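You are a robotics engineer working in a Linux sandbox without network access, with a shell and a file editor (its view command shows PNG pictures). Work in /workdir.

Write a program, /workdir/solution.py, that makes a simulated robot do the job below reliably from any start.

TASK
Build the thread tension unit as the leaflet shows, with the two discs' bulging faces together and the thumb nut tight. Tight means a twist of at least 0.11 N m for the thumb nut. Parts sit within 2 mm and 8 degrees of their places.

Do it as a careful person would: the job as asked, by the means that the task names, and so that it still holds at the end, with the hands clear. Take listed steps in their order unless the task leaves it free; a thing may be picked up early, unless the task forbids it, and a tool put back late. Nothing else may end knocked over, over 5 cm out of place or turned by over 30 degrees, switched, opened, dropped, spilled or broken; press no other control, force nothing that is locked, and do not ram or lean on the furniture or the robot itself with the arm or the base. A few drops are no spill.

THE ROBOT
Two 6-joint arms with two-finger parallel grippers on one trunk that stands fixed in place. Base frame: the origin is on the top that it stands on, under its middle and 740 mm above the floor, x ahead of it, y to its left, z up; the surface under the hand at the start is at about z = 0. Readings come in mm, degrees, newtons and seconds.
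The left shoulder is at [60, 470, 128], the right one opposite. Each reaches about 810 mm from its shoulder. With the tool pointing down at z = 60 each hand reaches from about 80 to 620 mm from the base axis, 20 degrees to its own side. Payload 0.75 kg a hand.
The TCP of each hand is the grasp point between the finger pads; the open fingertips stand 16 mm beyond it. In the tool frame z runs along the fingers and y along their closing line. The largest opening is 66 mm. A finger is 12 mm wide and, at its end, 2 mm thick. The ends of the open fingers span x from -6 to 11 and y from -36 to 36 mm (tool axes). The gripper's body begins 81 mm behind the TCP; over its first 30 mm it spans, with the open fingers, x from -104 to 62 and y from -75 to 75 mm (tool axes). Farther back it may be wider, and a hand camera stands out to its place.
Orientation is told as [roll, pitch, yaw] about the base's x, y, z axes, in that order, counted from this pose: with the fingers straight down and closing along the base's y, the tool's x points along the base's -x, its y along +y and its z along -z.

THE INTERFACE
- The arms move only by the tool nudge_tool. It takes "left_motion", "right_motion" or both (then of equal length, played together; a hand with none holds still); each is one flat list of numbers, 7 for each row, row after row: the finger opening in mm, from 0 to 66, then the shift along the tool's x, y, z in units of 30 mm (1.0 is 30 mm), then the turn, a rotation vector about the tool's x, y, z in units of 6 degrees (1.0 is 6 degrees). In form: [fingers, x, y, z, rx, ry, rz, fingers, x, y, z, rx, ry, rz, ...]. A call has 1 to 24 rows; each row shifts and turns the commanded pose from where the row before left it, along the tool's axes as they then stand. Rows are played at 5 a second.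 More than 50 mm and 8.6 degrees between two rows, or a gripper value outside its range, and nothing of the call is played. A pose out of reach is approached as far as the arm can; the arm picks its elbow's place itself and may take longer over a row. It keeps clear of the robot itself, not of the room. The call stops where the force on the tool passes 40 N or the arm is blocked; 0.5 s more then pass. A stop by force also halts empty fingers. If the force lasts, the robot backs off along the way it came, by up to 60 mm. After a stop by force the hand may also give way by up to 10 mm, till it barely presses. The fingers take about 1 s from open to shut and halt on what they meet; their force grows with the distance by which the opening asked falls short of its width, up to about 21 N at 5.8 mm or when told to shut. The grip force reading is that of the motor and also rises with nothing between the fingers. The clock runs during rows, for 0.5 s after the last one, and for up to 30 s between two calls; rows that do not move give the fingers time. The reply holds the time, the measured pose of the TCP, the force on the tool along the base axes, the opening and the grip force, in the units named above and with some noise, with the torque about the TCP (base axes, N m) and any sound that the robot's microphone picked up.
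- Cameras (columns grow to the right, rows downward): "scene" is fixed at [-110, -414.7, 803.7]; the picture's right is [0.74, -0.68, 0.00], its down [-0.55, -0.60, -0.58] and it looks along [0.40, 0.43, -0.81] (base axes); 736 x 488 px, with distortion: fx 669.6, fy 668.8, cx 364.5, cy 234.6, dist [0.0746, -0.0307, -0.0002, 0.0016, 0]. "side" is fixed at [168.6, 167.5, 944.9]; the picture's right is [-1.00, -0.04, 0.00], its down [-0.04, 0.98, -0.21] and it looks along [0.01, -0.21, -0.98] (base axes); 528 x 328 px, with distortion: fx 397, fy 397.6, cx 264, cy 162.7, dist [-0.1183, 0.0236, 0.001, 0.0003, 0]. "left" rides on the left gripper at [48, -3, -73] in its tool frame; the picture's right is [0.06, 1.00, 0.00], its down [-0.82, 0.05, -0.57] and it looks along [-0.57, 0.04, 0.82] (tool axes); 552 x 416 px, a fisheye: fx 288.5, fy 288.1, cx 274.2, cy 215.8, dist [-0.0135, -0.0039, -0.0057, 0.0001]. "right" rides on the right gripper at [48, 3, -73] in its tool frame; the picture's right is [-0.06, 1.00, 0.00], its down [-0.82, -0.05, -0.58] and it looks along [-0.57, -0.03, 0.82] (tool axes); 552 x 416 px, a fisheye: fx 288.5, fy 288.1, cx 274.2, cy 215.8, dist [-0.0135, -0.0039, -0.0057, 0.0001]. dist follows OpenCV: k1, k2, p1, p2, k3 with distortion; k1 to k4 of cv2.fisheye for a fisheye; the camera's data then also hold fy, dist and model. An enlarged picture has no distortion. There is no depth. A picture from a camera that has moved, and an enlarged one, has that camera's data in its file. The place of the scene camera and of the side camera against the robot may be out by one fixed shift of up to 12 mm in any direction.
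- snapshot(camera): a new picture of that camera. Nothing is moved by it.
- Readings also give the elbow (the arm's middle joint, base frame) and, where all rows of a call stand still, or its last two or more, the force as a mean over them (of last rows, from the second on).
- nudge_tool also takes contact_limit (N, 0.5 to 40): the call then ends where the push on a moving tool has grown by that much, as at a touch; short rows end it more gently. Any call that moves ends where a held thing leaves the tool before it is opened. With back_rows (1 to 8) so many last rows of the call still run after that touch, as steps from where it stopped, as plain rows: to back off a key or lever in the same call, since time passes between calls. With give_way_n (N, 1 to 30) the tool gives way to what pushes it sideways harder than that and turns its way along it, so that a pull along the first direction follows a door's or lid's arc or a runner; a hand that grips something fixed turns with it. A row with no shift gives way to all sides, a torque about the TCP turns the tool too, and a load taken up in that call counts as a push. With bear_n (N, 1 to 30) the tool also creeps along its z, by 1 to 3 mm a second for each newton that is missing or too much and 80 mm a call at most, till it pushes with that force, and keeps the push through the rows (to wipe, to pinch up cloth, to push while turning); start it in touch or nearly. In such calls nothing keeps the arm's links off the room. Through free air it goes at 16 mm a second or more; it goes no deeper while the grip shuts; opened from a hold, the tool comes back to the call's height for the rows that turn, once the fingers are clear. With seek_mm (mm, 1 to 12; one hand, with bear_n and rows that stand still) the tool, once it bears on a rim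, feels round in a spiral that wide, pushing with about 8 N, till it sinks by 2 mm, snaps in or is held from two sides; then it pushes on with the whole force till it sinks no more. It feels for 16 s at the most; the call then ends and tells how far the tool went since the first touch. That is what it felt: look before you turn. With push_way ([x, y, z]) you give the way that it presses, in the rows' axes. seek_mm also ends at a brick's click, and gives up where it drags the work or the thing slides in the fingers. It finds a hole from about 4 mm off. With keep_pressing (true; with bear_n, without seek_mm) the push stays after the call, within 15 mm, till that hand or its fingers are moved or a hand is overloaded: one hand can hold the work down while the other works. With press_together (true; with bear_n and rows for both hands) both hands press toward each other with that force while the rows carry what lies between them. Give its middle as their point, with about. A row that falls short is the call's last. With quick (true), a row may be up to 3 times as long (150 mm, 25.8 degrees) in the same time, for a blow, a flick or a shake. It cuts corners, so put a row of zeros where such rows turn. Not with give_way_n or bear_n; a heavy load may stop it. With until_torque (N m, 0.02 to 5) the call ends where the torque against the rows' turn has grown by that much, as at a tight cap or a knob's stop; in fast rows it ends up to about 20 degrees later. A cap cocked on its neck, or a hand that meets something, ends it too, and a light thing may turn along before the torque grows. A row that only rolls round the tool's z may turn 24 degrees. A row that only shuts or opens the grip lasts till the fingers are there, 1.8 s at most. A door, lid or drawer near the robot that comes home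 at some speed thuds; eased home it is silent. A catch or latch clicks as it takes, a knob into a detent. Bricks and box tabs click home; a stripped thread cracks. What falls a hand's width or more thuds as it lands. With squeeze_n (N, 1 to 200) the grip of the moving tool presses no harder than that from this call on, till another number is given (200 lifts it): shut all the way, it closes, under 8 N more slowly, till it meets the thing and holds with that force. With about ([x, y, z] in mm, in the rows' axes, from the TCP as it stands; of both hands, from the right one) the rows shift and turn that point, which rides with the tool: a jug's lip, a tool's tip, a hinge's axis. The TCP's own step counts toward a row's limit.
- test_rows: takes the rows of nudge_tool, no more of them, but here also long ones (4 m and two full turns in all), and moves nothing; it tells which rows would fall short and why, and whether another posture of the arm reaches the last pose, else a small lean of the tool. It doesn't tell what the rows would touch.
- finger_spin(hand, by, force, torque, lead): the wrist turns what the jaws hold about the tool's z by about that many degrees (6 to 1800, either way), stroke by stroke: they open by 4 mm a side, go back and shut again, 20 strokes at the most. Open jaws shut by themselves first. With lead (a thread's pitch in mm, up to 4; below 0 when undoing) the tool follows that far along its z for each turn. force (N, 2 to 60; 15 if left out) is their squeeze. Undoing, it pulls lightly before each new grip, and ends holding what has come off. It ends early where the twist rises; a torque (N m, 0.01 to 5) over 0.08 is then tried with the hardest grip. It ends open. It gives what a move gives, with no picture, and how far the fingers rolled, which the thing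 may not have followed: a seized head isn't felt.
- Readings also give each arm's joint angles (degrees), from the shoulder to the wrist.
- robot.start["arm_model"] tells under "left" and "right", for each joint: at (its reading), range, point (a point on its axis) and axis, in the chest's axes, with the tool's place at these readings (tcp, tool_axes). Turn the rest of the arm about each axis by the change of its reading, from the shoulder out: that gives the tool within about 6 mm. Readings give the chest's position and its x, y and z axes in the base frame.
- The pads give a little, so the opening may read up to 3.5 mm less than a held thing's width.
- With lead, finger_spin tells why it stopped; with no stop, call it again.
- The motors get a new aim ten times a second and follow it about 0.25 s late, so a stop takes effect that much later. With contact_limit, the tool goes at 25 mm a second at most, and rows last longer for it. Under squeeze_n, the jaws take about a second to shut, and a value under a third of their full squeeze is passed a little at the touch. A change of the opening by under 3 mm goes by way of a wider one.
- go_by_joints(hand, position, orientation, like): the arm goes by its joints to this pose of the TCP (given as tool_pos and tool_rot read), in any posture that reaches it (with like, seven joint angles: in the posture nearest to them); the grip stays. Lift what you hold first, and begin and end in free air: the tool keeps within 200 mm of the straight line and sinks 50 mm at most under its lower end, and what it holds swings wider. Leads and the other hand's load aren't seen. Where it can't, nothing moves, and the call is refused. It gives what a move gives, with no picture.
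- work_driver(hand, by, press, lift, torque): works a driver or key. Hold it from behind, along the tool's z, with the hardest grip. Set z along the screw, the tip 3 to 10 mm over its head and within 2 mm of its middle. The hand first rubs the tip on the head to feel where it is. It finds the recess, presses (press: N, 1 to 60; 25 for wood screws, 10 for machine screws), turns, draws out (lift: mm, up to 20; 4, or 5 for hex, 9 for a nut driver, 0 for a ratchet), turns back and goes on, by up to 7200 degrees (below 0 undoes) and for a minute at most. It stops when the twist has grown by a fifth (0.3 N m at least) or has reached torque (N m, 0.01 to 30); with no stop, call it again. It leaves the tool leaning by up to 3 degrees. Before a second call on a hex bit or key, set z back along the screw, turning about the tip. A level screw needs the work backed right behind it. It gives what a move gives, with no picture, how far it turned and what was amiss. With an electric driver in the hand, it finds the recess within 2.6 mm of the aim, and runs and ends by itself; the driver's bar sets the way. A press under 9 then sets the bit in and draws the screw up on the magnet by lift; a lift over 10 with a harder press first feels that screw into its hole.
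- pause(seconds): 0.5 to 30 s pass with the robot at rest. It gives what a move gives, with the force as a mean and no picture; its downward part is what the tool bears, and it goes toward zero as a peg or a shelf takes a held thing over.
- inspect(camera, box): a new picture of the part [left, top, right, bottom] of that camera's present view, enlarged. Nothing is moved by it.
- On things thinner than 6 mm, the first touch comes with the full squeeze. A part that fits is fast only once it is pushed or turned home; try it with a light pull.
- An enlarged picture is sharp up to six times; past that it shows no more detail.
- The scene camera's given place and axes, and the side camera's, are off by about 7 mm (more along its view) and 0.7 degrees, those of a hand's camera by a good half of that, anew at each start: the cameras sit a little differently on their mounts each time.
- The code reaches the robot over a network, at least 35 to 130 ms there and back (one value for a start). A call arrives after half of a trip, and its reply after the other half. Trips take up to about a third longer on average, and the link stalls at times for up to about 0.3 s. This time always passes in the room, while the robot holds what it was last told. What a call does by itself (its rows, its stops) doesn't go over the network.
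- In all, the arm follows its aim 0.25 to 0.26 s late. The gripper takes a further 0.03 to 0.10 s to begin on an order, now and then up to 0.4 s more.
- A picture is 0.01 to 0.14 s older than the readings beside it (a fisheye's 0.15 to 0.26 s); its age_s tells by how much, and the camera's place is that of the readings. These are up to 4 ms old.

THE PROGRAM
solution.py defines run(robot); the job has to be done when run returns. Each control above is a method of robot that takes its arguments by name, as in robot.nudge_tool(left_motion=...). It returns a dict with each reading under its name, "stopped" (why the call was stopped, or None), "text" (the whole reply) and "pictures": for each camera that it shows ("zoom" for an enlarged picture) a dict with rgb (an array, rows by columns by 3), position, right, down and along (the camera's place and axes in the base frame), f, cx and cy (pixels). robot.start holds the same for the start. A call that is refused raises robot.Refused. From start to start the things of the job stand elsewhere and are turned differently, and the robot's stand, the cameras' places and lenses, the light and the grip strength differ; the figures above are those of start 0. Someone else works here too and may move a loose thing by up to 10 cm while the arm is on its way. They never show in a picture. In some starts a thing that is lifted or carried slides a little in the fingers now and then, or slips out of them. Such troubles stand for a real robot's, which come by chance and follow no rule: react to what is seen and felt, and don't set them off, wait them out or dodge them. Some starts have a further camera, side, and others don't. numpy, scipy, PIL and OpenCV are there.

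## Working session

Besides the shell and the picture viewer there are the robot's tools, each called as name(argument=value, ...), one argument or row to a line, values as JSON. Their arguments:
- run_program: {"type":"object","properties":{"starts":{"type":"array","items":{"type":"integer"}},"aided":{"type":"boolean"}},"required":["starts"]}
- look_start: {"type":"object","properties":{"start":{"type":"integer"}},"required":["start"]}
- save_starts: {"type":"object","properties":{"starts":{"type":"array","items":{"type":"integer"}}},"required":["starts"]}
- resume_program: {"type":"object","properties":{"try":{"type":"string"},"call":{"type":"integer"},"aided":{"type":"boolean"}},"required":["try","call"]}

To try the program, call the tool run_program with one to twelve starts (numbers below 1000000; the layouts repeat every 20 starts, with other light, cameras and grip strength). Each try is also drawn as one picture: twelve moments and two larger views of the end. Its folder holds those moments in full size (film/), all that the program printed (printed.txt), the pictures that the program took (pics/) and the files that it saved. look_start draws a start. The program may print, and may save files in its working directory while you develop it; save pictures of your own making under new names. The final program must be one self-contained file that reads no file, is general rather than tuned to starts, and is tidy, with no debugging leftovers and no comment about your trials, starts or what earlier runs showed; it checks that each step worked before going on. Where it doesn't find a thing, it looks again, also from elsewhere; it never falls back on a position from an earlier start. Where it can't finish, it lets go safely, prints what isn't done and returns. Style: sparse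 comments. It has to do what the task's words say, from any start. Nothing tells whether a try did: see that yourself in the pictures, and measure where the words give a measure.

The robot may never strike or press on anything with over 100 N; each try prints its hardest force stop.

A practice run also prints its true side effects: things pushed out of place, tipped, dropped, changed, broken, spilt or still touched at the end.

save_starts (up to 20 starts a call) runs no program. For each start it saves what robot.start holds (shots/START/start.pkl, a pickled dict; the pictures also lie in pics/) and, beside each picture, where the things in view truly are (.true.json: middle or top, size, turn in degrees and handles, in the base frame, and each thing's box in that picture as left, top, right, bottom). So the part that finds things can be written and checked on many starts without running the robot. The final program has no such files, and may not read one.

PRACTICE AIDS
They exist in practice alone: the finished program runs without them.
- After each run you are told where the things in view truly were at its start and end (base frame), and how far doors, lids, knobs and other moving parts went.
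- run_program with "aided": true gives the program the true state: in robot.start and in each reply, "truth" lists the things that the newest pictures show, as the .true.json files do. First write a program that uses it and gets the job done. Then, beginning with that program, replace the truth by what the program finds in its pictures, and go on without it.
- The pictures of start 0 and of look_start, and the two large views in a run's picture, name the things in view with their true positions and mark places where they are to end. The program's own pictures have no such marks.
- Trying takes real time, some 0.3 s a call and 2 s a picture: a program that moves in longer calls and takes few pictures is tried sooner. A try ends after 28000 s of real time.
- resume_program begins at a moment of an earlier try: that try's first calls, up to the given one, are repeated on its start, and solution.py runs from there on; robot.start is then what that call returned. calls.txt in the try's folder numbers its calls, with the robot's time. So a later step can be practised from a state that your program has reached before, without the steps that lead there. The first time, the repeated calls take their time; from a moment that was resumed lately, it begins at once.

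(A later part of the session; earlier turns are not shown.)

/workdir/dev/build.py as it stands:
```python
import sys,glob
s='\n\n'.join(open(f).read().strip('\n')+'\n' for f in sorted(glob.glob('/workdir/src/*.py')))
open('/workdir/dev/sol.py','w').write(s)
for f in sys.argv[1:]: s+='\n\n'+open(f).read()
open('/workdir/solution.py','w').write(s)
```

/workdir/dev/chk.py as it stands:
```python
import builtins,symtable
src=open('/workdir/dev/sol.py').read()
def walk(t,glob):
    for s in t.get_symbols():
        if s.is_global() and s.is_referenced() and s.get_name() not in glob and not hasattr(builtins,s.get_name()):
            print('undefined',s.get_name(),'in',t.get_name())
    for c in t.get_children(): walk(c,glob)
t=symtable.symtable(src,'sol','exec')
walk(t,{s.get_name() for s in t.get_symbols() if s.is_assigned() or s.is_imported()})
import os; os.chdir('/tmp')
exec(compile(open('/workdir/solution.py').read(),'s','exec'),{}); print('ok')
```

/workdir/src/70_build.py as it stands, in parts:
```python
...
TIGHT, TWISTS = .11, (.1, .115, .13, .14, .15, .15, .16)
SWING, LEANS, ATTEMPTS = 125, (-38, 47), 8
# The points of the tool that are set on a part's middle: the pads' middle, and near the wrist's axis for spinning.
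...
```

```bash
cd /workdir && cat src/20_arm.py src/40_room.py
```

```text
# ---------------------------------------------------------------- arms

JOINTS = [0, 1, 3, 4, 5, 6]
SHOULDER = np.eye(6)[1]
# A joint with friction comes to rest short of its aim, by a like amount if it always comes the same way.
# The waist and the wrist come from opposite sides, so that the fingers swing little.
RUN_UP = np.array([1., -2.4, -1.2, -1.2, 1.2, 0.])
FRICTION = np.array([.17, .7, .3, .2, .2, .2])
# How far out the board's place and turn may be, then each arm's joint readings and its camera's mount.
FAULTS = np.array([11., 11., 2., 1.] + 2 * (6 * [2.] + 3 * [.5]))


class Faults:
    """The likeliest faults, going by the errors of the hands that were seen so far."""

    def __init__(self):
        self.weight, self.sum, self.values = np.diag(FAULTS ** -2), np.zeros(len(FAULTS)), np.zeros(len(FAULTS))

    def learn(self, terms, error, doubt):
        self.weight += terms.T / doubt ** 2 @ terms
        self.sum += terms.T / doubt ** 2 @ error
        self.values = np.linalg.solve(self.weight, self.sum)

    def set_right(self, board):
        return board @ Pose(self.values[:3], turn(UP * self.values[3])).inv()


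class Kinematics:
    def __init__(self, start, side):
        model = start["arm_model"][side]
        chest = Pose(start["chest position"], orthonormal(np.array(start["chest axes"], float).T))
        self.at, self.limits = np.array(model["at"])[JOINTS], np.array(model["range"])[JOINTS]
        self.points = chest @ np.array(model["point"])[JOINTS]
        self.axes = unit(np.array(model["axis"])[JOINTS]) @ chest.R.T
        self.tool = chest @ Pose(model["tcp"], orthonormal(np.array(model["tool_axes"]).T))
        self.shoulder = self.points[1]
        self.hand_length = norm(self.tool.p - self.points[4])
        self.reach = norm(self.points[2] - self.shoulder) + norm(self.points[4] - self.points[2])

    def chain(self, q):
        link, axes, points = Pose(), [], []
        for axis, point, angle in zip(self.axes, self.points, q - self.at):
            axes.append(link.R @ axis)
            points.append(link @ point)
            R = turn(axis * angle)
            link = link @ Pose(point - R @ point, R)
        tool, axes = link @ self.tool, np.array(axes)
        return tool, np.vstack([np.radians(np.cross(axes, tool.p - np.array(points))).T, axes.T])

    def forward(self, q):
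        return self.chain(q)[0]

    def spare_reach(self, pose):
        return self.reach - norm(pose.p - pose.R[:, 2] * self.hand_length - self.shoulder)

    def solve(self, pose):
        """The joint angles of a pose, with the elbow up."""
        if self.spare_reach(pose) < 1:
            raise Trouble("a pose is out of reach")
        bearing, sense = heading(pose.p - self.shoulder), np.sign(self.axes[0, 2])
        q = np.array([sense * bearing, 20., 70., 0., 85., sense * wrapped(bearing - heading(-pose.R[:, 0]))])
        for _ in range(30):
            tool, J = self.chain(q)
            step = np.linalg.solve(J, np.r_[pose.p - tool.p, turn_of(pose.R @ tool.R.T)])
            q = q + step / max(1, np.abs(step).max() / 20)
            if np.abs(step).max() < 1e-3:
                if np.all((q > self.limits[:, 0] + 3) & (q < self.limits[:, 1] - 3)):
                    return q
                break
        raise Trouble("a pose is out of reach")


def between(a, b, step=35., step_turn=7.):
    w = turn_of(b.R @ a.R.T)
    n = int(max(norm(b.p - a.p) / step, norm(w) / step_turn)) + 1
    return [Pose(a.p + (b.p - a.p) * k / n, turn(w * k / n) @ a.R) for k in range(1, n + 1)]


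class Arm:
    """One arm. Its poses are where the tool truly is in the board frame, as far as that is known."""

    def __init__(self, robot, side):
        self.robot, self.side, self.board, self.faults = robot, side, Pose(), Faults()
        self.kinematics = Kinematics(robot.start, side)
        self.take(robot.start)
        self.aim, self.opening_aim = self.read, float(np.clip(self.opening, 0, 66))
        self.lens = View(robot.start["pictures"][side])
        self.camera = self.read.inv() @ self.lens.pose
        self.shift, self.twist, self.lag, self.q_aim = np.zeros(3), np.eye(3), np.zeros(6), self.q
        self.calibrated, self.parked = False, False

    def take(self, reply):
        roll, pitch, yaw = reply[self.side + "_tool_rot"]
        R = turn(UP * yaw) @ turn(EY * pitch) @ turn(EX * roll) @ TOOL_DOWN
        self.read = Pose(reply[self.side + "_tool_pos"], R)
        self.q = np.array(reply[self.side + "_joint angles"])[JOINTS]
        self.opening, self.torque = reply[self.side + "_opening"], np.array(reply[self.side + "_torque"])
        self.stopped = reply["stopped"]

    @property
    def pose(self):
        told = self.board.inv() @ self.read
        return Pose(told.p + self.shift, self.twist @ told.R)

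    @property
    def wrist(self):
        """How far the wrist stands turned from its middle, anticlockwise from above."""
        return -np.sign(self.kinematics.axes[0, 2]) * self.q[5]

    def correct(self, pose):
        told = self.board.inv() @ self.read
        self.shift, self.twist = pose.p - told.p, pose.R @ told.R.T

    def error_terms(self, q):
        """What each of the faults adds to the hand's shift and twist in a posture."""
        tool, J = self.kinematics.chain(q)
        tool, back, none = self.board.inv() @ tool, self.board.R.T, np.zeros((3, 3))
        board = np.r_[np.c_[np.eye(3), np.radians(np.cross(UP, tool.p))], np.c_[none, UP]]
        own = np.r_[np.c_[back @ J[:3], none], np.c_[back @ J[3:], tool.R]]
        return np.c_[board, own * (self.side == "left"), own * (self.side == "right")]

    def remember_error(self, sd):
        error, doubt = np.r_[self.shift, turn_of(self.twist)], np.hypot(1.5 * sd, np.repeat([.7, .15], 3))
        self.faults.learn(self.error_terms(self.q), error, doubt)

    def expect_error(self, pose):
        """Takes on the error that the hand is likely to have at a pose, going by those seen elsewhere."""
        error = self.error_terms(self.joints_for(self.within_reach(pose))) @ self.faults.values
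        self.shift, self.twist = error[:3], turn(error[3:])

    def as_read(self, pose):
        return self.board @ Pose(pose.p - self.shift, self.twist.T @ pose.R)

    def joints_for(self, pose):
        return self.kinematics.solve(self.as_read(pose))

    def reaches(self, pose):
        """Whether the arm reaches a pose without folding up or stretching its wrist straight."""
        try:
            q = self.joints_for(pose)
        except Trouble:
            return False
        return q[2] < 148 and q[4] > 15

    def spare_reach(self, pose):
        return self.kinematics.spare_reach(self.as_read(pose))

    def within_reach(self, pose):
        """The pose, drawn towards the shoulder as far as need be."""
        inward = unit(self.board.inv() @ self.kinematics.shoulder - pose.p) * (1, 1, 0)
        for k in range(0, 200, 5):
            if self.spare_reach(pose.moved(inward * k)) > 4:
                return pose.moved(inward * k)
        return pose

    def bearing(self, point):
        return heading(point - self.board.inv() @ self.kinematics.shoulder)

    def send(self, rows, aim, **options):
        self.parked = False
        try:
            self.take(self.robot.nudge_tool(**{self.side + "_motion": [float(x) for x in np.ravel(rows)]}, **options))
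        except self.robot.Refused as refusal:
            raise Trouble("a move was refused (%s)" % refusal)
        if not self.stopped and (norm(self.read.p - aim.p) > 28 or norm(turn_of(self.read.R @ aim.R.T)) > 12):
            self.stopped = "it fell short"
        self.aim = self.read if self.stopped else aim
        return not self.stopped

    def play(self, aims, opening=None, rest=1, **options):
        """Leads the commanded pose through the aims (base frame); tells whether it got to the end."""
        if opening is not None:
            self.opening_aim = float(np.clip(opening, 0, 66))
        path = [self.aim]
        for aim in aims:
            path += between(path[-1], aim)
        path += [path[-1]] * rest
        for k in range(0, len(path) - 1, 24):
            leg = path[k:k + 25]
            steps = [a.inv() @ b for a, b in zip(leg, leg[1:])]
            rows = [[self.opening_aim, *(step.p / 30), *(turn_of(step.R) / 6)] for step in steps]
            if not self.send(rows, leg[-1], **options):
                return False
        return True

    def set_fingers(self, opening):
        self.play([], opening, rest=5 if opening == 0 else 3)

    def roll(self, degrees, opening, wait, **options):
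        """Sets the fingers, then turns the wrist alone; clockwise from above is positive."""
        n, self.opening_aim = int(abs(degrees) / 22) + 1, opening
        rows = [[opening, 0, 0, 0, 0, 0, 0]] * wait + [[opening, 0, 0, 0, 0, 0, degrees / n / 6]] * n
        return self.send(rows, self.aim @ Pose(R=turn(UP * degrees)), **options)

    def follow(self, joints, opening=None):
        path, self.q_aim = [self.q], joints[-1] + self.lag
        for q in joints:
            path += list(np.linspace(path[-1], q, int(np.abs(q - path[-1]).max() / 12) + 2)[1:])
        if not self.play([self.kinematics.forward(q + self.lag) for q in path[1:]], opening):
            reason = self.stopped.split(":")[-1].split(";")[0].strip()
            raise Trouble("the %s arm was stopped (%s)" % (self.side, reason))

    def move(self, poses, opening=None):
        self.follow([self.joints_for(pose) for pose in poses], opening)

    def land(self, pose, opening=None, via=(), learn=.7, blocked=np.inf):
        """Comes down on a pose from some 25 mm above it; gives the miss."""
        q, via = self.joints_for(pose), via or [self.within_reach(self.pose.moved(UP * 20))]
        self.follow([self.joints_for(p) for p in via] + [q + RUN_UP * k for k in (1, 1, .5, .2, .05, 0)], opening)
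        miss = self.pose.p - pose.p
        if miss[2] < blocked:
            self.lag = self.lag + learn * np.clip(q - self.q, -2.5, 2.5)
        return miss

    def slide(self, pose, step=5.):
        """Goes straight on from where it is, taking up each joint's friction first."""
        way, rows = self.joints_for(pose) - self.q, int(norm(pose.p - self.pose.p) / step) + 1
        slack = FRICTION * (np.clip(way / .2, -1, 1) + np.sign(RUN_UP))
        self.follow([self.q + way * k / rows + slack for k in range(rows + 1)])

    def rise(self, height):
        """Goes up by as much of the height as is in reach."""
        for share in (1, .75, .5, .25):
            pose = self.within_reach(self.pose.moved(UP * height * share))
            if self.reaches(pose):
                return self.slide(pose, step=12.)

    def dip(self, depth):
        """Goes on down by the shoulder alone, so that no other joint slips."""
        way, rows = SHOULDER * depth / -self.kinematics.chain(self.q)[1][2, 1], int(depth / 1.5) + 1
        self.follow([self.q_aim - self.lag + way * (k + 1) / rows for k in range(rows)])

    def picture(self):
        self.lens = View(self.robot.snapshot(camera=self.side)["pictures"][self.side])
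        return self.lens.seen_from(self.pose @ self.camera)

    def close_up(self):
        """An enlarged picture of the fingertips and what lies just beyond them."""
        box = box_around(self.lens.seen_from(self.camera), TIPS + UP * 20, 43)
        zoom = self.robot.inspect(camera=self.side, box=box)["pictures"]["zoom"]
        return View(zoom, self.lens).seen_from(self.pose @ self.camera)


def box_around(view, point, radius):
    half = min(view.f[0] * radius / norm(point - view.pose.p), view.size.min() / 2 - 1)
    middle = np.clip(view.project(point), half, view.size - 1 - half)
    return [int(round(x)) for x in (*(middle - half), *(middle + half))]
# ---------------------------------------------------------------- keeping clear

TRAVEL_Z, PEG_TOP = 132., 30.
BODY_POINTS, BEST_RATE = 162, 61.
PEGS = np.array([(-50, -195), (-60, 125), (5, -120), (50, -205), (-77, -117), (0, 197)], float)
# Uprights of the robot itself, in the base frame: x, y, radius, height.
UPRIGHTS = ((0, 0, 58, 60), (0, 0, 48, 130), (0, 0, 27, 2000), (60, 470, 105, 190), (60, -470, 105, 190))


def hand_points(opening):
    """Points on the outside of the fingers, the camera and the gripper's body, in the tool frame."""
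    points = []
    for h in (0, 7, 14, 25, 40, 55, 75):
        y = min(opening / 2 + 2 + .55 * h, 75)
        points.append(TIPS + grid(np.linspace(-5 - .4 * h, 5 + .25 * h, 3), [-y, -opening / 2, opening / 2, y], [-h]))
    points.append(grid([30., 50., 70.], [-25., 0., 25.], [-58., -90.]))
    points.append(grid(np.linspace(-104, 62, 9), np.linspace(-75, 75, 8), [-81., -111.]))
    return np.vstack(points)


def gap_to_upright(X, x, y, radius, height):
    return np.maximum(norm(X[..., :2] - (x, y)) - radius, X[..., 2] - height)


def gap_to_leaflet(X):
    front = MAT_CENTRE[0] + BOARD_HALF[0] + 15 + .5 * X[..., 2]
    return np.maximum(np.maximum(.9 * (front - X[..., 0]), np.abs(X[..., 1]) - 290), X[..., 2] - 275)


def gap_to_holder(X, holder):
    X = holder.inv() @ X
    block = np.maximum((np.abs(X[..., :2]) - BLOCK_HALF).max(-1), X[..., 2] - FLANGE_Z)
    return np.minimum(block, gap_to_upright(X, 0, 0, 16, STUD_TOP + 3))


def gap_to_board(X):
    return np.maximum((np.abs(X[..., :2] - MAT_CENTRE) - BOARD_HALF).max(-1), X[..., 2] - MAT_Z)


def support_at(xy):
    return MAT_Z * np.all(np.abs(xy[..., :2] - MAT_CENTRE) < BOARD_HALF, -1)


def rests_for(view, part, place):
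    """The places along the line of sight at which a part would have something under it, the likeliest first."""
    on_peg, on_mat, on_table = (along_sight(view, part, place, z) for z in (MAT_Z + part.peg, MAT_Z, 0.))
    rests = [on_peg] * bool(part.peg and min(norm(on_peg[:2] - PEGS)) < 10)
    rests += [on_mat] * bool(np.all(np.abs(on_mat[:2] - MAT_CENTRE) < np.add(BOARD_HALF, 4)))
    return rests + [on_table] * bool(not rests or support_at(on_table) == 0)


def at_rest(view, part, fit):
    """A part's place, and how far that seems to lie above its support."""
    lift = -UP * underside(part, Pose(R=fit.pose.R)) * lies(fit.pose)
    rest = min(rests_for(view, part, fit.pose.p - lift), key=lambda p: abs(p[2] + lift[2] - fit.pose.p[2])) + lift
    place = weighed(view, part, fit, rest[2], 2.).p
    return Pose(place, fit.pose.R if lies(fit.pose) else np.eye(3)), place[2] - rest[2]


def tool_with(point, at, R):
    """The pose of the tool that puts one of its points at a place."""
    return Pose(at - R @ point, R)


def raised(pose):
    return pose.moved(UP * max(0., TRAVEL_Z - (pose @ TIPS)[2]))


def route(arm, start, end):
    """Up, across and to above the end; the wrist turns by way of its middle, not past its stops."""
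    a, b = raised(start), raised(end)
    rolls = [wrapped(heading(-pose.R[:, 0]) - arm.bearing(pose.p)) for pose in (a, b)]
    middle = (a.p + b.p) / 2
    middle = Pose(middle, attitude(arm.bearing(middle) + np.mean(rolls), (lean_of(a) + lean_of(b)) / 2))
    a, middle, b = (arm.within_reach(pose) for pose in (a, middle, b))
    return [pose for pose in [a, *between(a, middle), *between(middle, b)][:-1] if arm.reaches(pose)] + [b]


def lean_of(pose):
    return np.degrees(np.arcsin(-pose.R[2, 0]))
```

```bash
cd /workdir && sed -i 's/SWING, LEANS, ATTEMPTS = 125, (-38, 47), 8/SWING, LEANS, ATTEMPTS = 125, (-33, 47), 8/' src/70_build.py && python3 dev/build.py dev/xj.py dev/xg.py && python3 dev/chk.py; cat dev/xj.py | head -90
```

```text
ok
import pickle, time, builtins, traceback
np.set_printoptions(precision=2, suppress=True, linewidth=200)
LOG=[]; CTX={'part':'','step':''}
TRACE=open('trace.txt','w')
def say(*a): builtins.print(*a,file=TRACE); TRACE.flush()
def print(*a): builtins.print(*a); say('PRINT',*a)
NAMES={LOWER_DISC:'tension disc',UPPER_DISC:'tension disc',CUP:'spring cup',SPRING:'beehive spring',WASHER:'stop washer',DIAL:'numbered dial',NUT:'thumb nut'}
def pk(P): return (P.p.copy(),P.R.copy())
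def keep(v,**kw):
    w=copy.copy(v); w.image=cv2.imencode('.png',v.image.astype(np.uint8))[1]; w.pose=pk(v.pose); v.index=len(LOG)
    LOG.append(dict(view=w.__dict__,call=JOB.robot.n,**CTX,**kw)); return v
class Spy:
    def __init__(s,robot): s.robot=robot; s.start=robot.start; s.Refused=robot.Refused; s.t=0; s.truth=robot.start.get('truth'); s.n=0
    def __getattr__(s,name):
        def call(**kw):
            r=getattr(s.robot,name)(**kw); s.n+=1; s.t=r.get('t',s.t); s.last=r
            if r.get('truth'): s.truth=r['truth']
            if r.get('stopped'): say('    STOP',name,r['stopped'][:110])
            for l in r.get('text','').split('\n'):
                if name=='nudge_tool' and l.strip() and not l.startswith(('t:','left','right','chest','truth','stopped')) and not r.get('stopped'): say('    TEXT',l[:200])
            for k in r:
                if 'sound' in k and r[k]: say('    SOUND',r[k])
            return r
        return call
def wrap(cls,name,after=None,step=False):
    f=getattr(cls,name)
    def g(*a,**k):
        old=CTX['step']
        if step: CTX['step']=name; say('  >',name,'call',JOB.robot.n,'t %.0f'%JOB.robot.t)
        try: r=f(*a,**k)
        finally: CTX['step']=old
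        if after: after(r,*a,**k)
        return r
    setattr(cls,name,g)
def true_of(name):
    T=JOB.robot.truth or []
    if isinstance(T,dict): T=T.get('things',[])
    return [(t.get('centre'),t.get('yaw'),t.get('tilt')) for t in T if name in t['name']]
def armpic(kind): return lambda v,A: keep(v,kind=kind,side=A.side,pose=pk(A.pose),read=pk(A.read),camera=pk(A.camera),op=A.opening,truth=A.robot.truth,holder=pk(JOB.holder),board=pk(A.board),t=A.robot.t)
wrap(Arm,'picture',armpic('wide')); wrap(Arm,'close_up',armpic('near'))
wrap(Workplace,'enlarged',lambda v,J,cam,*a: keep(v,kind='tile',side=cam,truth=J.robot.truth,holder=pk(J.holder),board=pk(J.board)))
wrap(Arm,'land',lambda r,A,*a,**k: say('    land',r))
wrap(Arm,'dip',lambda r,A,d: say('    dip %.1f tips'%d,A.pose@TIPS-JOB.holder.p))
wrap(Arm,'slide',lambda r,A,p,**k: say('    slide miss',A.pose.p-p.p,'op',A.opening))
wrap(Workplace,'sight',lambda f,J,A,*a: say('    sight %.2f n%d'%(f.share,f.count),'shift',A.shift,turn_of(A.twist),'sd',f.sd))
wrap(Workplace,'sight_holder',lambda ok,J,A,*a: say('    holder',ok,J.holder.p[:2],'%.1f'%heading(J.holder.R[:,0]),'z %.2f'%A.shift[2],turn_of(A.twist)))
wrap(Workplace,'plan',lambda r,J,part,tips: CTX['step']!='set_down' and say('   plan',r[0].side,'roll %.0f lean %.0f'%(wrapped(heading(-r[1][:,0])-r[0].bearing(tips)),lean_of(Pose(R=r[1]))),r[2],'room %.0f'%J.clearance(tool_with(TIPS,tips,r[1]),opening_for(part),part)))
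wrap(Workplace,'survey',lambda r,J,*a: say('   found',J.holder.p[:2],{p.name:(np.round(s.place).tolist(),round(float(s.score),2)) for p,s in J.sightings.items()}),step=True)
wrap(Workplace,'calibrate',step=True)
for n in ('hover','recognise','grasp','stand_up','align','thread','look_again','set_down','screw_on','recover','leave'): wrap(Job,n,step=True)
wrap(Job,'is_seated',lambda r,*a: say('   seated',r),step=True)
wrap(Job,'spin',lambda r,J,A,w: say('   spin free',r,'wrist %.0f'%A.wrist))
wrap(Job,'wrench',lambda r,J,A,t: say('   wrench',t,r))
def held_truth(r,J,v,part,s):
    P=J.carrier.pose@J.held; c=J.board@middle_of(part,P); T=true_of(NAMES[part]); T=min(T,key=lambda t:norm(np.array(t[0])-c)) if T else None
    say('    held',J.held.p-TIPS,'axis',J.held.R[:2,2],'true',T,'holder',true_of('holder'),'off',J.off_stud())
wrap(Job,'see_held',held_truth)
wrap(Job,'see_nut',lambda r,J,A,n: say('   nut',r,'true',true_of('thumb nut'),'holder',true_of('holder')))
_fp=fit_part
def fit_part(view,part,guess,search,*a,**k):
    f=_fp(view,part,guess,search,*a,**k)
    if sys._getframe(1).f_code.co_name in ('find_parts','hole_share') or (sys._getframe(1).f_code.co_name=='fit_tilted' and search>1): return f
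    say('    fit#%d %s %.2f'%(view.index,CTX['step'],f.share),'at',f.pose.p-JOB.holder.p,'d',f.pose.p-guess.p,'tilt %.1f'%tilt_of(f.pose.R[:,2]))
    if hasattr(view,'index'): LOG[view.index].setdefault('fits',[]).append(dict(name=part.name,guess=pk(guess),search=search,pose=pk(f.pose),share=f.share,cam=pk(view.pose))); return f
import sys
_ff=find_fingertips
def find_fingertips(v,op):
    f=_ff(v,op); say('    tips',f.pose.p,'%.2f'%f.share); return f
_m=Job.mount
def mount(J,part):
    CTX['part']=part.name; say('==',part.name,'t',J.robot.t,'call',J.robot.n,'at',J.places.get(part,Pose()).p); return _m(J,part)
Job.mount=mount
_init=Job.__init__
def init(J,robot):
    global JOB
    JOB=J; _init(J,robot)
Job.__init__=init
_run=run
def run(robot):
    t0=time.time()
    try: _run(Spy(robot))
    except Exception: say(traceback.format_exc()); builtins.print(traceback.format_exc()[-400:])
    finally:
        pickle.dump(LOG,open('log.pkl','wb')); print('left',len(JOB.loose),'pics',len(LOG),'t %.0f'%JOB.robot.t,'real %.0f'%(time.time()-t0))
```

run_program(
  starts=[21,25,28,32,34,27],
  aided=true,
)

```text
start 21: the program ran to its end; ended at 235 s after 186 calls; force stops 0; side effects: none; picture: runs/042_start21/film.png
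truly, at the start (base frame, mm): tension disc middle [270.0, -125.0, 21.0], turned -90.0 degrees; tension disc middle [260.0, 195.0, 21.0], turned -90.0 degrees; spring cup middle [325.0, -50.0, 21.0], turned -90.0 degrees; beehive spring middle [404.0, 120.0, 20.0], turned 88.0 degrees; stop washer middle [370.0, -135.0, 20.0], turned -90.0 degrees; numbered dial middle [316.0, 190.0, 18.0], turned -23.0 degrees; thumb nut middle [469.0, -133.0, 18.0], turned 126.0 degrees; tension stud holder middle [320.0, 70.0, 51.0], turned -90.0 degrees; tension unit job board middle [345.0, 70.0, 13.0], turned -90.0 degrees; tension unit leaflet middle [617.0, 100.0, 133.0], turned -91.0 degrees
truly, at the end (base frame, mm): tension disc middle [326.0, -152.0, 13.0], turned -101.0 degrees; tension disc middle [260.0, 195.0, 21.0], turned -90.0 degrees; spring cup middle [325.0, -50.0, 21.0], turned -90.0 degrees; beehive spring middle [404.0, 120.0, 20.0], turned 88.0 degrees; stop washer middle [370.0, -135.0, 20.0], turned -90.0 degrees; numbered dial middle [316.0, 190.0, 18.0], turned -23.0 degrees; thumb nut middle [469.0, -133.0, 18.0], turned 126.0 degrees; white mailer left inner wall middle [183.0, -666.0, 2.0], turned to 0.0 degrees (shut 90.0, open 0.0); white mailer left wall top middle [183.0, -695.0, 2.0], turned to 0.0 degrees (shut 90.0, open 0.0); white mailer left back ear middle [262.0, -731.0, 2.0], turned to 0.0 degrees (shut 90.0, open 0.0); white mailer left lid wing middle [343.0, -744.0, 2.0], turned to 0.0 degrees (shut 90.0, open 0.0); white mailer left outer wall middle [183.0, -725.0, 2.0], turned to -0.0 degrees (shut 90.0, open 0.0); white mailer left front ear middle [104.0, -732.0, 2.0], turned to -0.0 degrees (shut 90.0, open 0.0); white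 mailer lid middle [342.0, -835.0, 2.0], turned to -0.0 degrees (shut 90.0, open 0.0); white mailer back wall middle [263.0, -835.0, 2.0], turned to -0.0 degrees (shut 90.0, open 0.0); white mailer tuck flap middle [417.0, -835.0, 2.0], turned to -0.0 degrees (shut 90.0, open 0.0)
truly, parts that move: white mailer left inner wall turns from 90 (shut) to 0 (open) degrees: 0 at the start, 0 to 0 on the way, 0 at the end; white mailer left wall top turns from 90 (shut) to 0 (open) degrees: 0 at the start, 0 to 0 on the way, 0 at the end; white mailer left back ear turns from 90 (shut) to 0 (open) degrees: 0 at the start, 0 to 0 on the way, 0 at the end; white mailer left lid wing turns from 90 (shut) to 0 (open) degrees: 0 at the start, 0 to 0 on the way, 0 at the end; white mailer left outer wall turns from 90 (shut) to 0 (open) degrees: -0 at the start, -0 to -0 on the way, -0 at the end; white mailer lid turns from 90 (shut) to 0 (open) degrees: -0 at the start, -0 to -0 on the way, -0 at the end; white mailer back wall turns from 90 (shut) to 0 (open) degrees: -0 at the start, -0 to -0 on the way, -0 at the end; white mailer tuck flap turns from 90 (shut) to 0 (open) degrees: -0 at the start, -0 to -0 on the way, -0 at the end
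~R. ~the lower disc is not in the fingers. ~the lower disc is not in the fingers. ~the lower disc is not in the fingers. ~the lower disc is not in the fingers. ~the lower disc is not in the fingers. ~the lower disc is not in the fingers. Stopped, as a pose is out of reach. Not done: fitting the lower disc, fitting the upper disc, fitting the spring cup, fitting the spring, fitting the stop washer, fitting the dial, fitting the thumb nut. left 7 pics 118 t 228 real 515

start 25: the program ran to its end; ended at 874 s after 881 calls; force stops 0; side effects: tension washer on the floor; picture: runs/042_start25/film.png
truly, at the start (base frame, mm): tension disc middle [220.0, -175.0, 21.0], turned -90.0 degrees; tension disc middle [210.0, 145.0, 21.0], turned -90.0 degrees; spring cup middle [275.0, -100.0, 21.0], turned -90.0 degrees; beehive spring middle [368.0, 8.0, 20.0], turned -154.0 degrees; stop washer middle [320.0, -185.0, 20.0], turned -90.0 degrees; numbered dial middle [403.0, 111.0, 18.0], turned 1.0 degrees; thumb nut middle [221.0, 216.0, 18.0], turned -156.0 degrees; tension stud holder middle [270.0, 20.0, 51.0], turned -90.0 degrees; tension unit job board middle [295.0, 20.0, 13.0], turned -90.0 degrees; tension unit leaflet middle [571.0, 18.0, 133.0], turned -90.0 degrees
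truly, at the end (base frame, mm): tension disc middle [270.0, 20.0, 47.0], turned -80.0 degrees; tension disc middle [271.0, 20.0, 50.0], turned -92.0 degrees; spring cup middle [270.0, 20.0, 56.0], turned -5.0 degrees; beehive spring middle [270.0, 21.0, 63.0], turned -168.0 degrees; stop washer middle [-194.0, 524.0, -739.0], turned 104.0 degrees; numbered dial middle [403.0, 111.0, 18.0], turned 0.0 degrees; thumb nut middle [221.0, 216.0, 18.0], turned -156.0 degrees; white mailer left inner wall middle [133.0, -716.0, 2.0], turned to 0.0 degrees (shut 90.0, open 0.0); white mailer left lid wing middle [293.0, -794.0, 2.0], turned to 0.0 degrees (shut 90.0, open 0.0); white mailer left back ear middle [212.0, -782.0, 2.0], turned to 0.0 degrees (shut 90.0, open 0.0); white mailer left wall top middle [133.0, -745.0, 2.0], turned to 0.0 degrees (shut 90.0, open 0.0); white mailer left outer wall middle [133.0, -775.0, 2.0], turned to -0.0 degrees (shut 90.0, open 0.0)
truly, parts that move: white mailer left inner wall turns from 90 (shut) to 0 (open) degrees: 0 at the start, 0 to 0 on the way, 0 at the end; white mailer left lid wing turns from 90 (shut) to 0 (open) degrees: 0 at the start, 0 to 0 on the way, 0 at the end; white mailer left back ear turns from 90 (shut) to 0 (open) degrees: 0 at the start, 0 to 0 on the way, 0 at the end; white mailer left outer wall turns from 90 (shut) to 0 (open) degrees: -0 at the start, -0 to -0 on the way, -0 at the end; white mailer left wall top turns from 90 (shut) to 0 (open) degrees: 0 at the start, 0 to 0 on the way, 0 at the end
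~R. ~R. ~T1 [90]. ~R. ~the right arm was stopped (the held thing left the tool). ~the stop washer is not in the fingers. ~the stop washer is not to be seen. ~the stop washer is not to be seen. ~the stop washer is not to be seen. ~the stop washer is not to be seen. Stopped, as the stop washer is not to be seen. Not done: fitting the stop washer, fitting the dial, fitting the thumb nut. left 3 pics 641 t 874 real 1817

start 28: the program ran to its end; ended at 966 s after 530 calls; force stops 0; side effects: none; picture: runs/042_start28/film.png
truly, at the start (base frame, mm): tension disc middle [220.0, -175.0, 21.0], turned -90.0 degrees; tension disc middle [210.0, 145.0, 21.0], turned -90.0 degrees; spring cup middle [275.0, -100.0, 21.0], turned -90.0 degrees; beehive spring middle [404.0, 21.0, 20.0], turned -32.0 degrees; stop washer middle [320.0, -185.0, 20.0], turned -90.0 degrees; numbered dial middle [220.0, 221.0, 18.0], turned -103.0 degrees; thumb nut middle [146.0, 150.0, 18.0], turned -128.0 degrees; tension stud holder middle [270.0, 20.0, 51.0], turned -90.0 degrees; tension unit job board middle [295.0, 20.0, 13.0], turned -90.0 degrees; tension unit leaflet middle [562.0, 38.0, 133.0], turned -90.0 degrees
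truly, at the end (base frame, mm): tension disc middle [271.0, 23.0, 48.0], turned -80.0 degrees; tension disc middle [272.0, 23.0, 50.0], turned -137.0 degrees; spring cup middle [271.0, 22.0, 56.0], turned -138.0 degrees; numbered dial middle [271.0, 22.0, 73.0], turned 121.0 degrees; thumb nut middle [271.0, 22.0, 86.0], turned 8.0 degrees; white mailer left inner wall middle [133.0, -716.0, 2.0], turned to 0.0 degrees (shut 90.0, open 0.0); white mailer left lid wing middle [293.0, -794.0, 2.0], turned to 0.0 degrees (shut 90.0, open 0.0); white mailer left back ear middle [212.0, -781.0, 2.0], turned to 0.0 degrees (shut 90.0, open 0.0); white mailer left wall top middle [133.0, -745.0, 2.0], turned to 0.0 degrees (shut 90.0, open 0.0); white mailer left outer wall middle [133.0, -775.0, 2.0], turned to -0.0 degrees (shut 90.0, open 0.0)
truly, parts that move: white mailer left inner wall turns from 90 (shut) to 0 (open) degrees: 0 at the start, 0 to 0 on the way, 0 at the end; white mailer left lid wing turns from 90 (shut) to 0 (open) degrees: 0 at the start, 0 to 0 on the way, 0 at the end; white mailer left back ear turns from 90 (shut) to 0 (open) degrees: 0 at the start, 0 to 0 on the way, 0 at the end; white mailer left wall top turns from 90 (shut) to 0 (open) degrees: 0 at the start, 0 to 0 on the way, 0 at the end; white mailer left outer wall turns from 90 (shut) to 0 (open) degrees: -0 at the start, -0 to -0 on the way, -0 at the end
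~R. ~R. ~T1 [90]. ~R. ~the dial is not in the fingers. ~T2 [90]. The unit is built, and the thumb nut took a twist of 0.140 N m. left 0 pics 201 t 966 real 1698

start 32: the program ran to its end; ended at 997 s after 577 calls; force stops 0; side effects: none; picture: runs/042_start32/film.png
truly, at the start (base frame, mm): tension disc middle [170.0, -125.0, 21.0], turned -90.0 degrees; tension disc middle [160.0, 195.0, 21.0], turned -90.0 degrees; spring cup middle [225.0, -50.0, 21.0], turned -90.0 degrees; beehive spring middle [59.0, 144.0, 9.0], turned -68.0 degrees; stop washer middle [270.0, -135.0, 20.0], turned -90.0 degrees; numbered dial middle [368.0, -17.0, 18.0], turned 4.0 degrees; thumb nut middle [292.0, -181.0, 18.0], turned 25.0 degrees; tension stud holder middle [220.0, 70.0, 51.0], turned -90.0 degrees; tension unit job board middle [245.0, 70.0, 13.0], turned -90.0 degrees; tension unit leaflet middle [517.0, 76.0, 133.0], turned -88.0 degrees
truly, at the end (base frame, mm): tension disc middle [220.0, 73.0, 48.0], turned -94.0 degrees; tension disc middle [220.0, 72.0, 50.0], turned -86.0 degrees; spring cup middle [219.0, 72.0, 56.0], turned -24.0 degrees; beehive spring middle [219.0, 73.0, 63.0], turned -49.0 degrees; stop washer middle [220.0, 73.0, 73.0], turned -96.0 degrees; numbered dial middle [219.0, 72.0, 73.0], turned 164.0 degrees; thumb nut middle [220.0, 73.0, 86.0], turned 71.0 degrees; white mailer left lid wing middle [243.0, -744.0, 2.0], turned to 0.0 degrees (shut 90.0, open 0.0); white mailer left back ear middle [162.0, -732.0, 2.0], turned to 0.0 degrees (shut 90.0, open 0.0); white mailer left inner wall middle [83.0, -666.0, 2.0], turned to 0.0 degrees (shut 90.0, open 0.0); white mailer left wall top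 middle [83.0, -695.0, 2.0], turned to 0.0 degrees (shut 90.0, open 0.0); white mailer tuck flap middle [317.0, -835.0, 2.0], turned to -0.0 degrees (shut 90.0, open 0.0); white mailer left outer wall middle [83.0, -725.0, 2.0], turned to -0.0 degrees (shut 90.0, open 0.0); white mailer lid middle [242.0, -835.0, 2.0], turned to -0.0 degrees (shut 90.0, open 0.0)
truly, parts that move: white mailer left lid wing turns from 90 (shut) to 0 (open) degrees: 0 at the start, 0 to 0 on the way, 0 at the end; white mailer left back ear turns from 90 (shut) to 0 (open) degrees: 0 at the start, 0 to 0 on the way, 0 at the end; white mailer left inner wall turns from 90 (shut) to 0 (open) degrees: 0 at the start, 0 to 0 on the way, 0 at the end; white mailer tuck flap turns from 90 (shut) to 0 (open) degrees: -0 at the start, -0 to -0 on the way, -0 at the end; white mailer lid turns from 90 (shut) to 0 (open) degrees: -0 at the start, -0 to -0 on the way, -0 at the end; white mailer left outer wall turns from 90 (shut) to 0 (open) degrees: -0 at the start, -0 to -0 on the way, -0 at the end; white mailer left wall top turns from 90 (shut) to 0 (open) degrees: 0 at the start, 0 to 0 on the way, 0 at the end
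~R. ~R. ~the spring cup is not seen in the fingers. ~the spring is not where it was seen. ~R. ~the dial is not in the fingers. ~T1 [90]. The unit is built, and the thumb nut took a twist of 0.160 N m. left 0 pics 228 t 997 real 1724

start 34: the program ran to its end; ended at 255 s after 191 calls; force stops 0; side effects: none; picture: runs/042_start34/film.png
truly, at the start (base frame, mm): tension disc middle [270.0, -125.0, 21.0], turned -90.0 degrees; tension disc middle [260.0, 195.0, 21.0], turned -90.0 degrees; spring cup middle [325.0, -50.0, 21.0], turned -90.0 degrees; beehive spring middle [229.0, 71.0, 20.0], turned 169.0 degrees; stop washer middle [370.0, -135.0, 20.0], turned -90.0 degrees; numbered dial middle [200.0, 144.0, 18.0], turned 140.0 degrees; thumb nut middle [426.0, -70.0, 18.0], turned 64.0 degrees; tension stud holder middle [320.0, 70.0, 51.0], turned -90.0 degrees; tension unit job board middle [345.0, 70.0, 13.0], turned -90.0 degrees; tension unit leaflet middle [609.0, 134.0, 133.0], turned -90.0 degrees
truly, at the end (base frame, mm): tension disc middle [322.0, -150.0, 13.0], turned -101.0 degrees; tension disc middle [260.0, 195.0, 21.0], turned -90.0 degrees; spring cup middle [325.0, -50.0, 21.0], turned -90.0 degrees; beehive spring middle [229.0, 71.0, 20.0], turned 169.0 degrees; stop washer middle [370.0, -135.0, 20.0], turned -90.0 degrees; numbered dial middle [200.0, 144.0, 18.0], turned 140.0 degrees; thumb nut middle [426.0, -70.0, 18.0], turned 64.0 degrees; white mailer left inner wall middle [183.0, -666.0, 2.0], turned to 0.0 degrees (shut 90.0, open 0.0); white mailer left wall top middle [183.0, -695.0, 2.0], turned to 0.0 degrees (shut 90.0, open 0.0); white mailer left back ear middle [262.0, -731.0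, 2.0], turned to 0.0 degrees (shut 90.0, open 0.0); white mailer left lid wing middle [343.0, -744.0, 2.0], turned to 0.0 degrees (shut 90.0, open 0.0); white mailer left outer wall middle [183.0, -725.0, 2.0], turned to -0.0 degrees (shut 90.0, open 0.0); white mailer left front ear middle [104.0, -732.0, 2.0], turned to -0.0 degrees (shut 90.0, open 0.0); white mailer lid middle [342.0, -835.0, 2.0], turned to -0.0 degrees (shut 90.0, open 0.0); white mailer back wall middle [263.0, -835.0, 2.0], turned to -0.0 degrees (shut 90.0, open 0.0); white mailer tuck flap middle [417.0, -835.0, 2.0], turned to -0.0 degrees (shut 90.0, open 0.0)
truly, parts that move: white mailer left inner wall turns from 90 (shut) to 0 (open) degrees: 0 at the start, 0 to 0 on the way, 0 at the end; white mailer left wall top turns from 90 (shut) to 0 (open) degrees: 0 at the start, 0 to 0 on the way, 0 at the end; white mailer left back ear turns from 90 (shut) to 0 (open) degrees: 0 at the start, 0 to 0 on the way, 0 at the end; white mailer left lid wing turns from 90 (shut) to 0 (open) degrees: 0 at the start, 0 to 0 on the way, 0 at the end; white mailer left outer wall turns from 90 (shut) to 0 (open) degrees: -0 at the start, -0 to -0 on the way, -0 at the end; white mailer lid turns from 90 (shut) to 0 (open) degrees: -0 at the start, -0 to -0 on the way, -0 at the end; white mailer back wall turns from 90 (shut) to 0 (open) degrees: -0 at the start, -0 to -0 on the way, -0 at the end; white mailer tuck flap turns from 90 (shut) to 0 (open) degrees: -0 at the start, -0 to -0 on the way, -0 at the end
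~R. ~the lower disc is not in the fingers. ~the lower disc is not in the fingers. ~the lower disc is not in the fingers. ~the lower disc is not in the fingers. ~the lower disc is not in the fingers. ~the lower disc is not in the fingers. Stopped, as the lower disc is not in the fingers. Not done: fitting the lower disc, fitting the upper disc, fitting the spring cup, fitting the spring, fitting the stop washer, fitting the dial, fitting the thumb nut. left 7 pics 113 t 255 real 539

start 27: the program ran to its end; ended at 191 s after 206 calls; force stops 0; side effects: none; picture: runs/042_start27/film.png
truly, at the start (base frame, mm): tension disc middle [270.0, -125.0, 21.0], turned -90.0 degrees; tension disc middle [260.0, 195.0, 21.0], turned -90.0 degrees; spring cup middle [325.0, -50.0, 21.0], turned -90.0 degrees; beehive spring middle [162.0, 229.0, 7.0], turned 100.0 degrees; stop washer middle [370.0, -135.0, 20.0], turned -90.0 degrees; numbered dial middle [430.0, -24.0, 18.0], turned -92.0 degrees; thumb nut middle [145.0, 0.0, 7.0], turned 63.0 degrees; tension stud holder middle [320.0, 70.0, 51.0], turned -90.0 degrees; tension unit job board middle [345.0, 70.0, 13.0], turned -90.0 degrees; tension unit leaflet middle [619.0, 60.0, 133.0], turned -89.0 degrees
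truly, at the end (base frame, mm): tension disc middle [303.0, 90.0, 35.0], turned -110.0 degrees; tension disc middle [260.0, 195.0, 21.0], turned -90.0 degrees; spring cup middle [325.0, -50.0, 21.0], turned -90.0 degrees; beehive spring middle [162.0, 229.0, 7.0], turned 100.0 degrees; stop washer middle [370.0, -135.0, 20.0], turned -90.0 degrees; numbered dial middle [430.0, -24.0, 18.0], turned -92.0 degrees; thumb nut middle [145.0, 0.0, 7.0], turned 63.0 degrees; white mailer left inner wall middle [183.0, -666.0, 2.0], turned to 0.0 degrees (shut 90.0, open 0.0); white mailer left wall top middle [183.0, -695.0, 2.0], turned to 0.0 degrees (shut 90.0, open 0.0); white mailer left back ear middle [262.0, -731.0, 2.0], turned to 0.0 degrees (shut 90.0, open 0.0); white mailer left lid wing middle [343.0, -744.0, 2.0], turned to 0.0 degrees (shut 90.0, open 0.0); white mailer left outer wall middle [183.0, -725.0, 2.0], turned to -0.0 degrees (shut 90.0, open 0.0); white mailer left front ear middle [104.0, -732.0, 2.0], turned to -0.0 degrees (shut 90.0, open 0.0); white mailer lid middle [342.0, -835.0, 2.0], turned to -0.0 degrees (shut 90.0, open 0.0); white mailer back wall middle [263.0, -835.0, 2.0], turned to -0.0 degrees (shut 90.0, open 0.0); white mailer tuck flap middle [417.0, -835.0, 2.0], turned to -0.0 degrees (shut 90.0, open 0.0)
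truly, parts that move: white mailer left inner wall turns from 90 (shut) to 0 (open) degrees: 0 at the start, 0 to 0 on the way, 0 at the end; white mailer left wall top turns from 90 (shut) to 0 (open) degrees: 0 at the start, 0 to 0 on the way, 0 at the end; white mailer left back ear turns from 90 (shut) to 0 (open) degrees: 0 at the start, 0 to 0 on the way, 0 at the end; white mailer left lid wing turns from 90 (shut) to 0 (open) degrees: 0 at the start, 0 to 0 on the way, 0 at the end; white mailer left outer wall turns from 90 (shut) to 0 (open) degrees: -0 at the start, -0 to -0 on the way, -0 at the end; white mailer lid turns from 90 (shut) to 0 (open) degrees: -0 at the start, -0 to -0 on the way, -0 at the end; white mailer back wall turns from 90 (shut) to 0 (open) degrees: -0 at the start, -0 to -0 on the way, -0 at the end; white mailer tuck flap turns from 90 (shut) to 0 (open) degrees: -0 at the start, -0 to -0 on the way, -0 at the end
~R. ~the right arm was stopped (the held thing left the tool). ~the lower disc is not in the fingers. ~no hand can get at the lower disc. ~no hand can get at the lower disc. ~no hand can get at the lower disc. ~no hand can get at the lower disc. Stopped, as no hand can get at the lower disc. Not done: fitting the lower disc, fitting the upper disc, fitting the spring cup, fitting the spring, fitting the stop washer, fitting the dial, fitting the thumb nut. left 7 pics 154 t 145 real 501
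```

```bash
cd /workdir; sed -n 1,75p runs/042_start21/trace.txt | cut -c1-190 | tail -52; cat src/30_parts.py | sed -n 1,62p
```

```text
    land [-1.08  0.99  0.1 ]
    sight 0.24 n70 shift [3.34 2.99 2.24] [ 0.96 -2.52  2.39] sd [1.89 0.59 1.4  0.22 0.4  0.21]
    fit#20 set_down 0.89 at [  -1.28 -237.64   42.56] d [ 0.72  0.79 -0.39] tilt 0.0
    held [-2.75  0.   -1.69] axis [-0.31  0.  ] true ([318.0, -169.0, 46.0], -102.0, 0) holder [([320.0, 70.0, 51.0], -90.0, 0)] off [  -1.33 -237.69  -47.37]
    slide miss [2.66 3.93 7.32] op 26.2
    slide miss [-0.3 -0.4  0. ] op 42.2
== lower disc t 51.9 call 38 at [   2.05 -234.12   11.  ]
   plan right roll -4 lean 18 True room 23
  > hover call 38 t 52
    land [0.05 0.97 0.21]
    sight 0.43 n96 shift [3.19 3.04 2.23] [ 1.42 -2.47  2.45] sd [1.79 0.66 1.13 0.13 0.35 0.25]
  > recognise call 41 t 56
    fit#23 recognise 0.89 at [   0.17 -232.94    9.39] d [ 1.48  1.26 -1.61] tilt 0.3
   settled tilt 0 yaw 0 true [([319.0, -164.0, 13.0], -99.0, 0), ([260.0, 195.0, 21.0], -90.0, 180)]
  > grasp call 41 t 56
    land [0.08 2.21 4.97]
    slide miss [-0.1 -0.1  0. ] op 50.6
PRINT Once more, as the lower disc is not in the fingers.
  > recover call 44 t 63
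    slide miss [-1.18 -2.11 -0.38] op 41.9
== lower disc t 67.2 call 46 at [0. 0. 0.]
  > survey call 46 t 67
   found [ 0.71 -0.44] {'lower disc': ([-1.0, -232.0, 11.0], 0.99), 'upper disc': ([-58.0, 127.0, 19.0], 0.88), 'thumb nut': ([150.0, -203.0, 11.0], 1.0), 'dial': ([-3.0, 120.0, 11.0], 0.99)
   plan right roll 26 lean 18 True room 27
  > hover call 62 t 70
    land [-0.48 -0.15 -1.2 ]
    sight 0.53 n149 shift [4.8  1.36 2.31] [ 0.86 -3.6   1.8 ] sd [0.66 1.62 0.33 0.07 0.13 0.16]
  > recognise call 65 t 85
    fit#39 recognise 0.91 at [  -1.53 -228.96   10.38] d [ 0.24  1.4  -0.62] tilt 0.3
   settled tilt 0 yaw 0 true [([318.0, -161.0, 13.0], -99.0, 0), ([260.0, 195.0, 21.0], -90.0, 180)]
  > grasp call 65 t 85
    land [1.37 0.93 5.73]
    slide miss [-0.1 -0.  -0.1] op 49.9
PRINT Once more, as the lower disc is not in the fingers.
  > recover call 68 t 91
    slide miss [-1.67 -2.92  0.3 ] op 42.2
== lower disc t 95.9 call 70 at [0. 0. 0.]
  > survey call 70 t 96
   found [ 0.67 -0.48] {'lower disc': ([1.0, -231.0, 11.0], 0.99), 'upper disc': ([-58.0, 127.0, 19.0], 0.88), 'thumb nut': ([150.0, -203.0, 11.0], 1.0), 'dial': ([-2.0, 121.0, 11.0], 0.99),
   plan right roll -49 lean 18 True room 27
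  > hover call 86 t 99
    land [ 1.72 -0.84  0.65]
    sight 0.46 n46 shift [1.1  5.28 0.93] [ 1.58 -1.24  3.28] sd [1.88 1.13 1.   0.18 0.31 0.35]
  > recognise call 89 t 113
    fit#55 recognise 0.98 at [   2.53 -230.84   10.03] d [ 1.97  0.3  -0.97] tilt 0.3
   settled tilt 0 yaw 0 true [([321.0, -161.0, 13.0], -100.0, 0), ([260.0, 195.0, 21.0], -90.0, 180)]
  > grasp call 89 t 113
    land [-1.15  2.81  5.15]
    slide miss [-0.39 -0.7   0.2 ] op 50.2
PRINT Once more, as the lower disc is not in the fingers.
  > recover call 92 t 119
    slide miss [-1.58 -1.71 -1.5 ] op 42.2
# ---------------------------------------------------------------- parts

# Heights count from a part's underside. hull: its outline as (radius, height), from below. rings: further edges.
# face: the edges of a plain top face (a negative radius for its hole). grip: where the fingertips hold it.
# seat: its height on the stud. ledge: what the fingertips must stay above there. peg: its height on a peg.
# under: the edges of its lower face.
Part = namedtuple("Part", "name hull rings face grip seat ledge peg under", defaults=((),))
LOWER_DISC = Part("lower disc", ((14., 0.), (14., .8)), ((3.4, 3.),), (), -3.3, 46., 46., 8.)
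UPPER_DISC = Part("upper disc", ((14., 2.2), (14., 3.)), ((13.2, 3.), (3.4, .8)), (), -1.4, 49., 47., 8.)
CUP = Part("spring cup", ((12., .4), (12., 8.6)), ((10.6, 9.), (3.4, 2.)), (), 3., 51.7, 52., 5., ((-3.4, 0.),))
SPRING = Part("spring", ((8., .6), (7.9, 5.), (7.2, 11.), (5.77, 17.2)), (), (), 1., 54., 59.5, 0.)
WASHER = Part("stop washer", ((8.92, 0.), (8.92, 2.)), ((3.7, 2.),), (), -2.7, 72., 64., 8.)
DIAL = Part("dial", ((15.8, 0.), (15.8, 13.6)), (), (), 5., 66., 62., 0.)
NUT = Part("thumb nut", ((7.45, .6), (8.8, 3.5), (8.8, 12.3)), (), ((8.15, 13.), (-3.7, 13.)), 4., 80., 80., 0.,
           ((7.45, 0.), (-4.15, 0.)))
PARTS = (LOWER_DISC, UPPER_DISC, CUP, SPRING, WASHER, DIAL, NUT)
BULGE = {LOWER_DISC: 1, UPPER_DISC: -1}
SPRING_LYING, FLIPPED = 103., TOOL_DOWN


def radius_of(part):
    return max(r for r, _ in part.hull)


def height_of(part):
    return max(z for _, z in part.hull + part.rings + part.face)


def opening_for(part, room=7.):
    return 2 * (radius_of(part) + room)


def kind_of(part):
    return LOWER_DISC if part is UPPER_DISC else part


def lies(place):
    return tilt_of(place.R[:, 2]) > 45


def middle_of(part, place):
    return place @ (UP * height_of(part) / 2)


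def underside(part, place):
    return min((place @ circle(r, z, 24, None).X)[:, 2].min() for r, z in part.hull + ((3., 0.), (3., height_of(part))))


def lying(part, yaw):
    return turn(UP * yaw) @ turn(EY * (SPRING_LYING if part is SPRING else 90))


def resting(part, foot, R):
    """The place of a part that has settled from that attitude, with its middle over the foot."""
    tilt = tilt_of(R[:, 2])
    R = np.eye(3) if tilt < 45 else FLIPPED if tilt > 135 else lying(part, heading(R[:, 2]))
    place = Pose(foot - R[:, 2] * height_of(part) / 2, R)
    return place.moved(UP * (foot[2] - underside(part, place)))


def part_outline(part):
    def model(eye, view):
```

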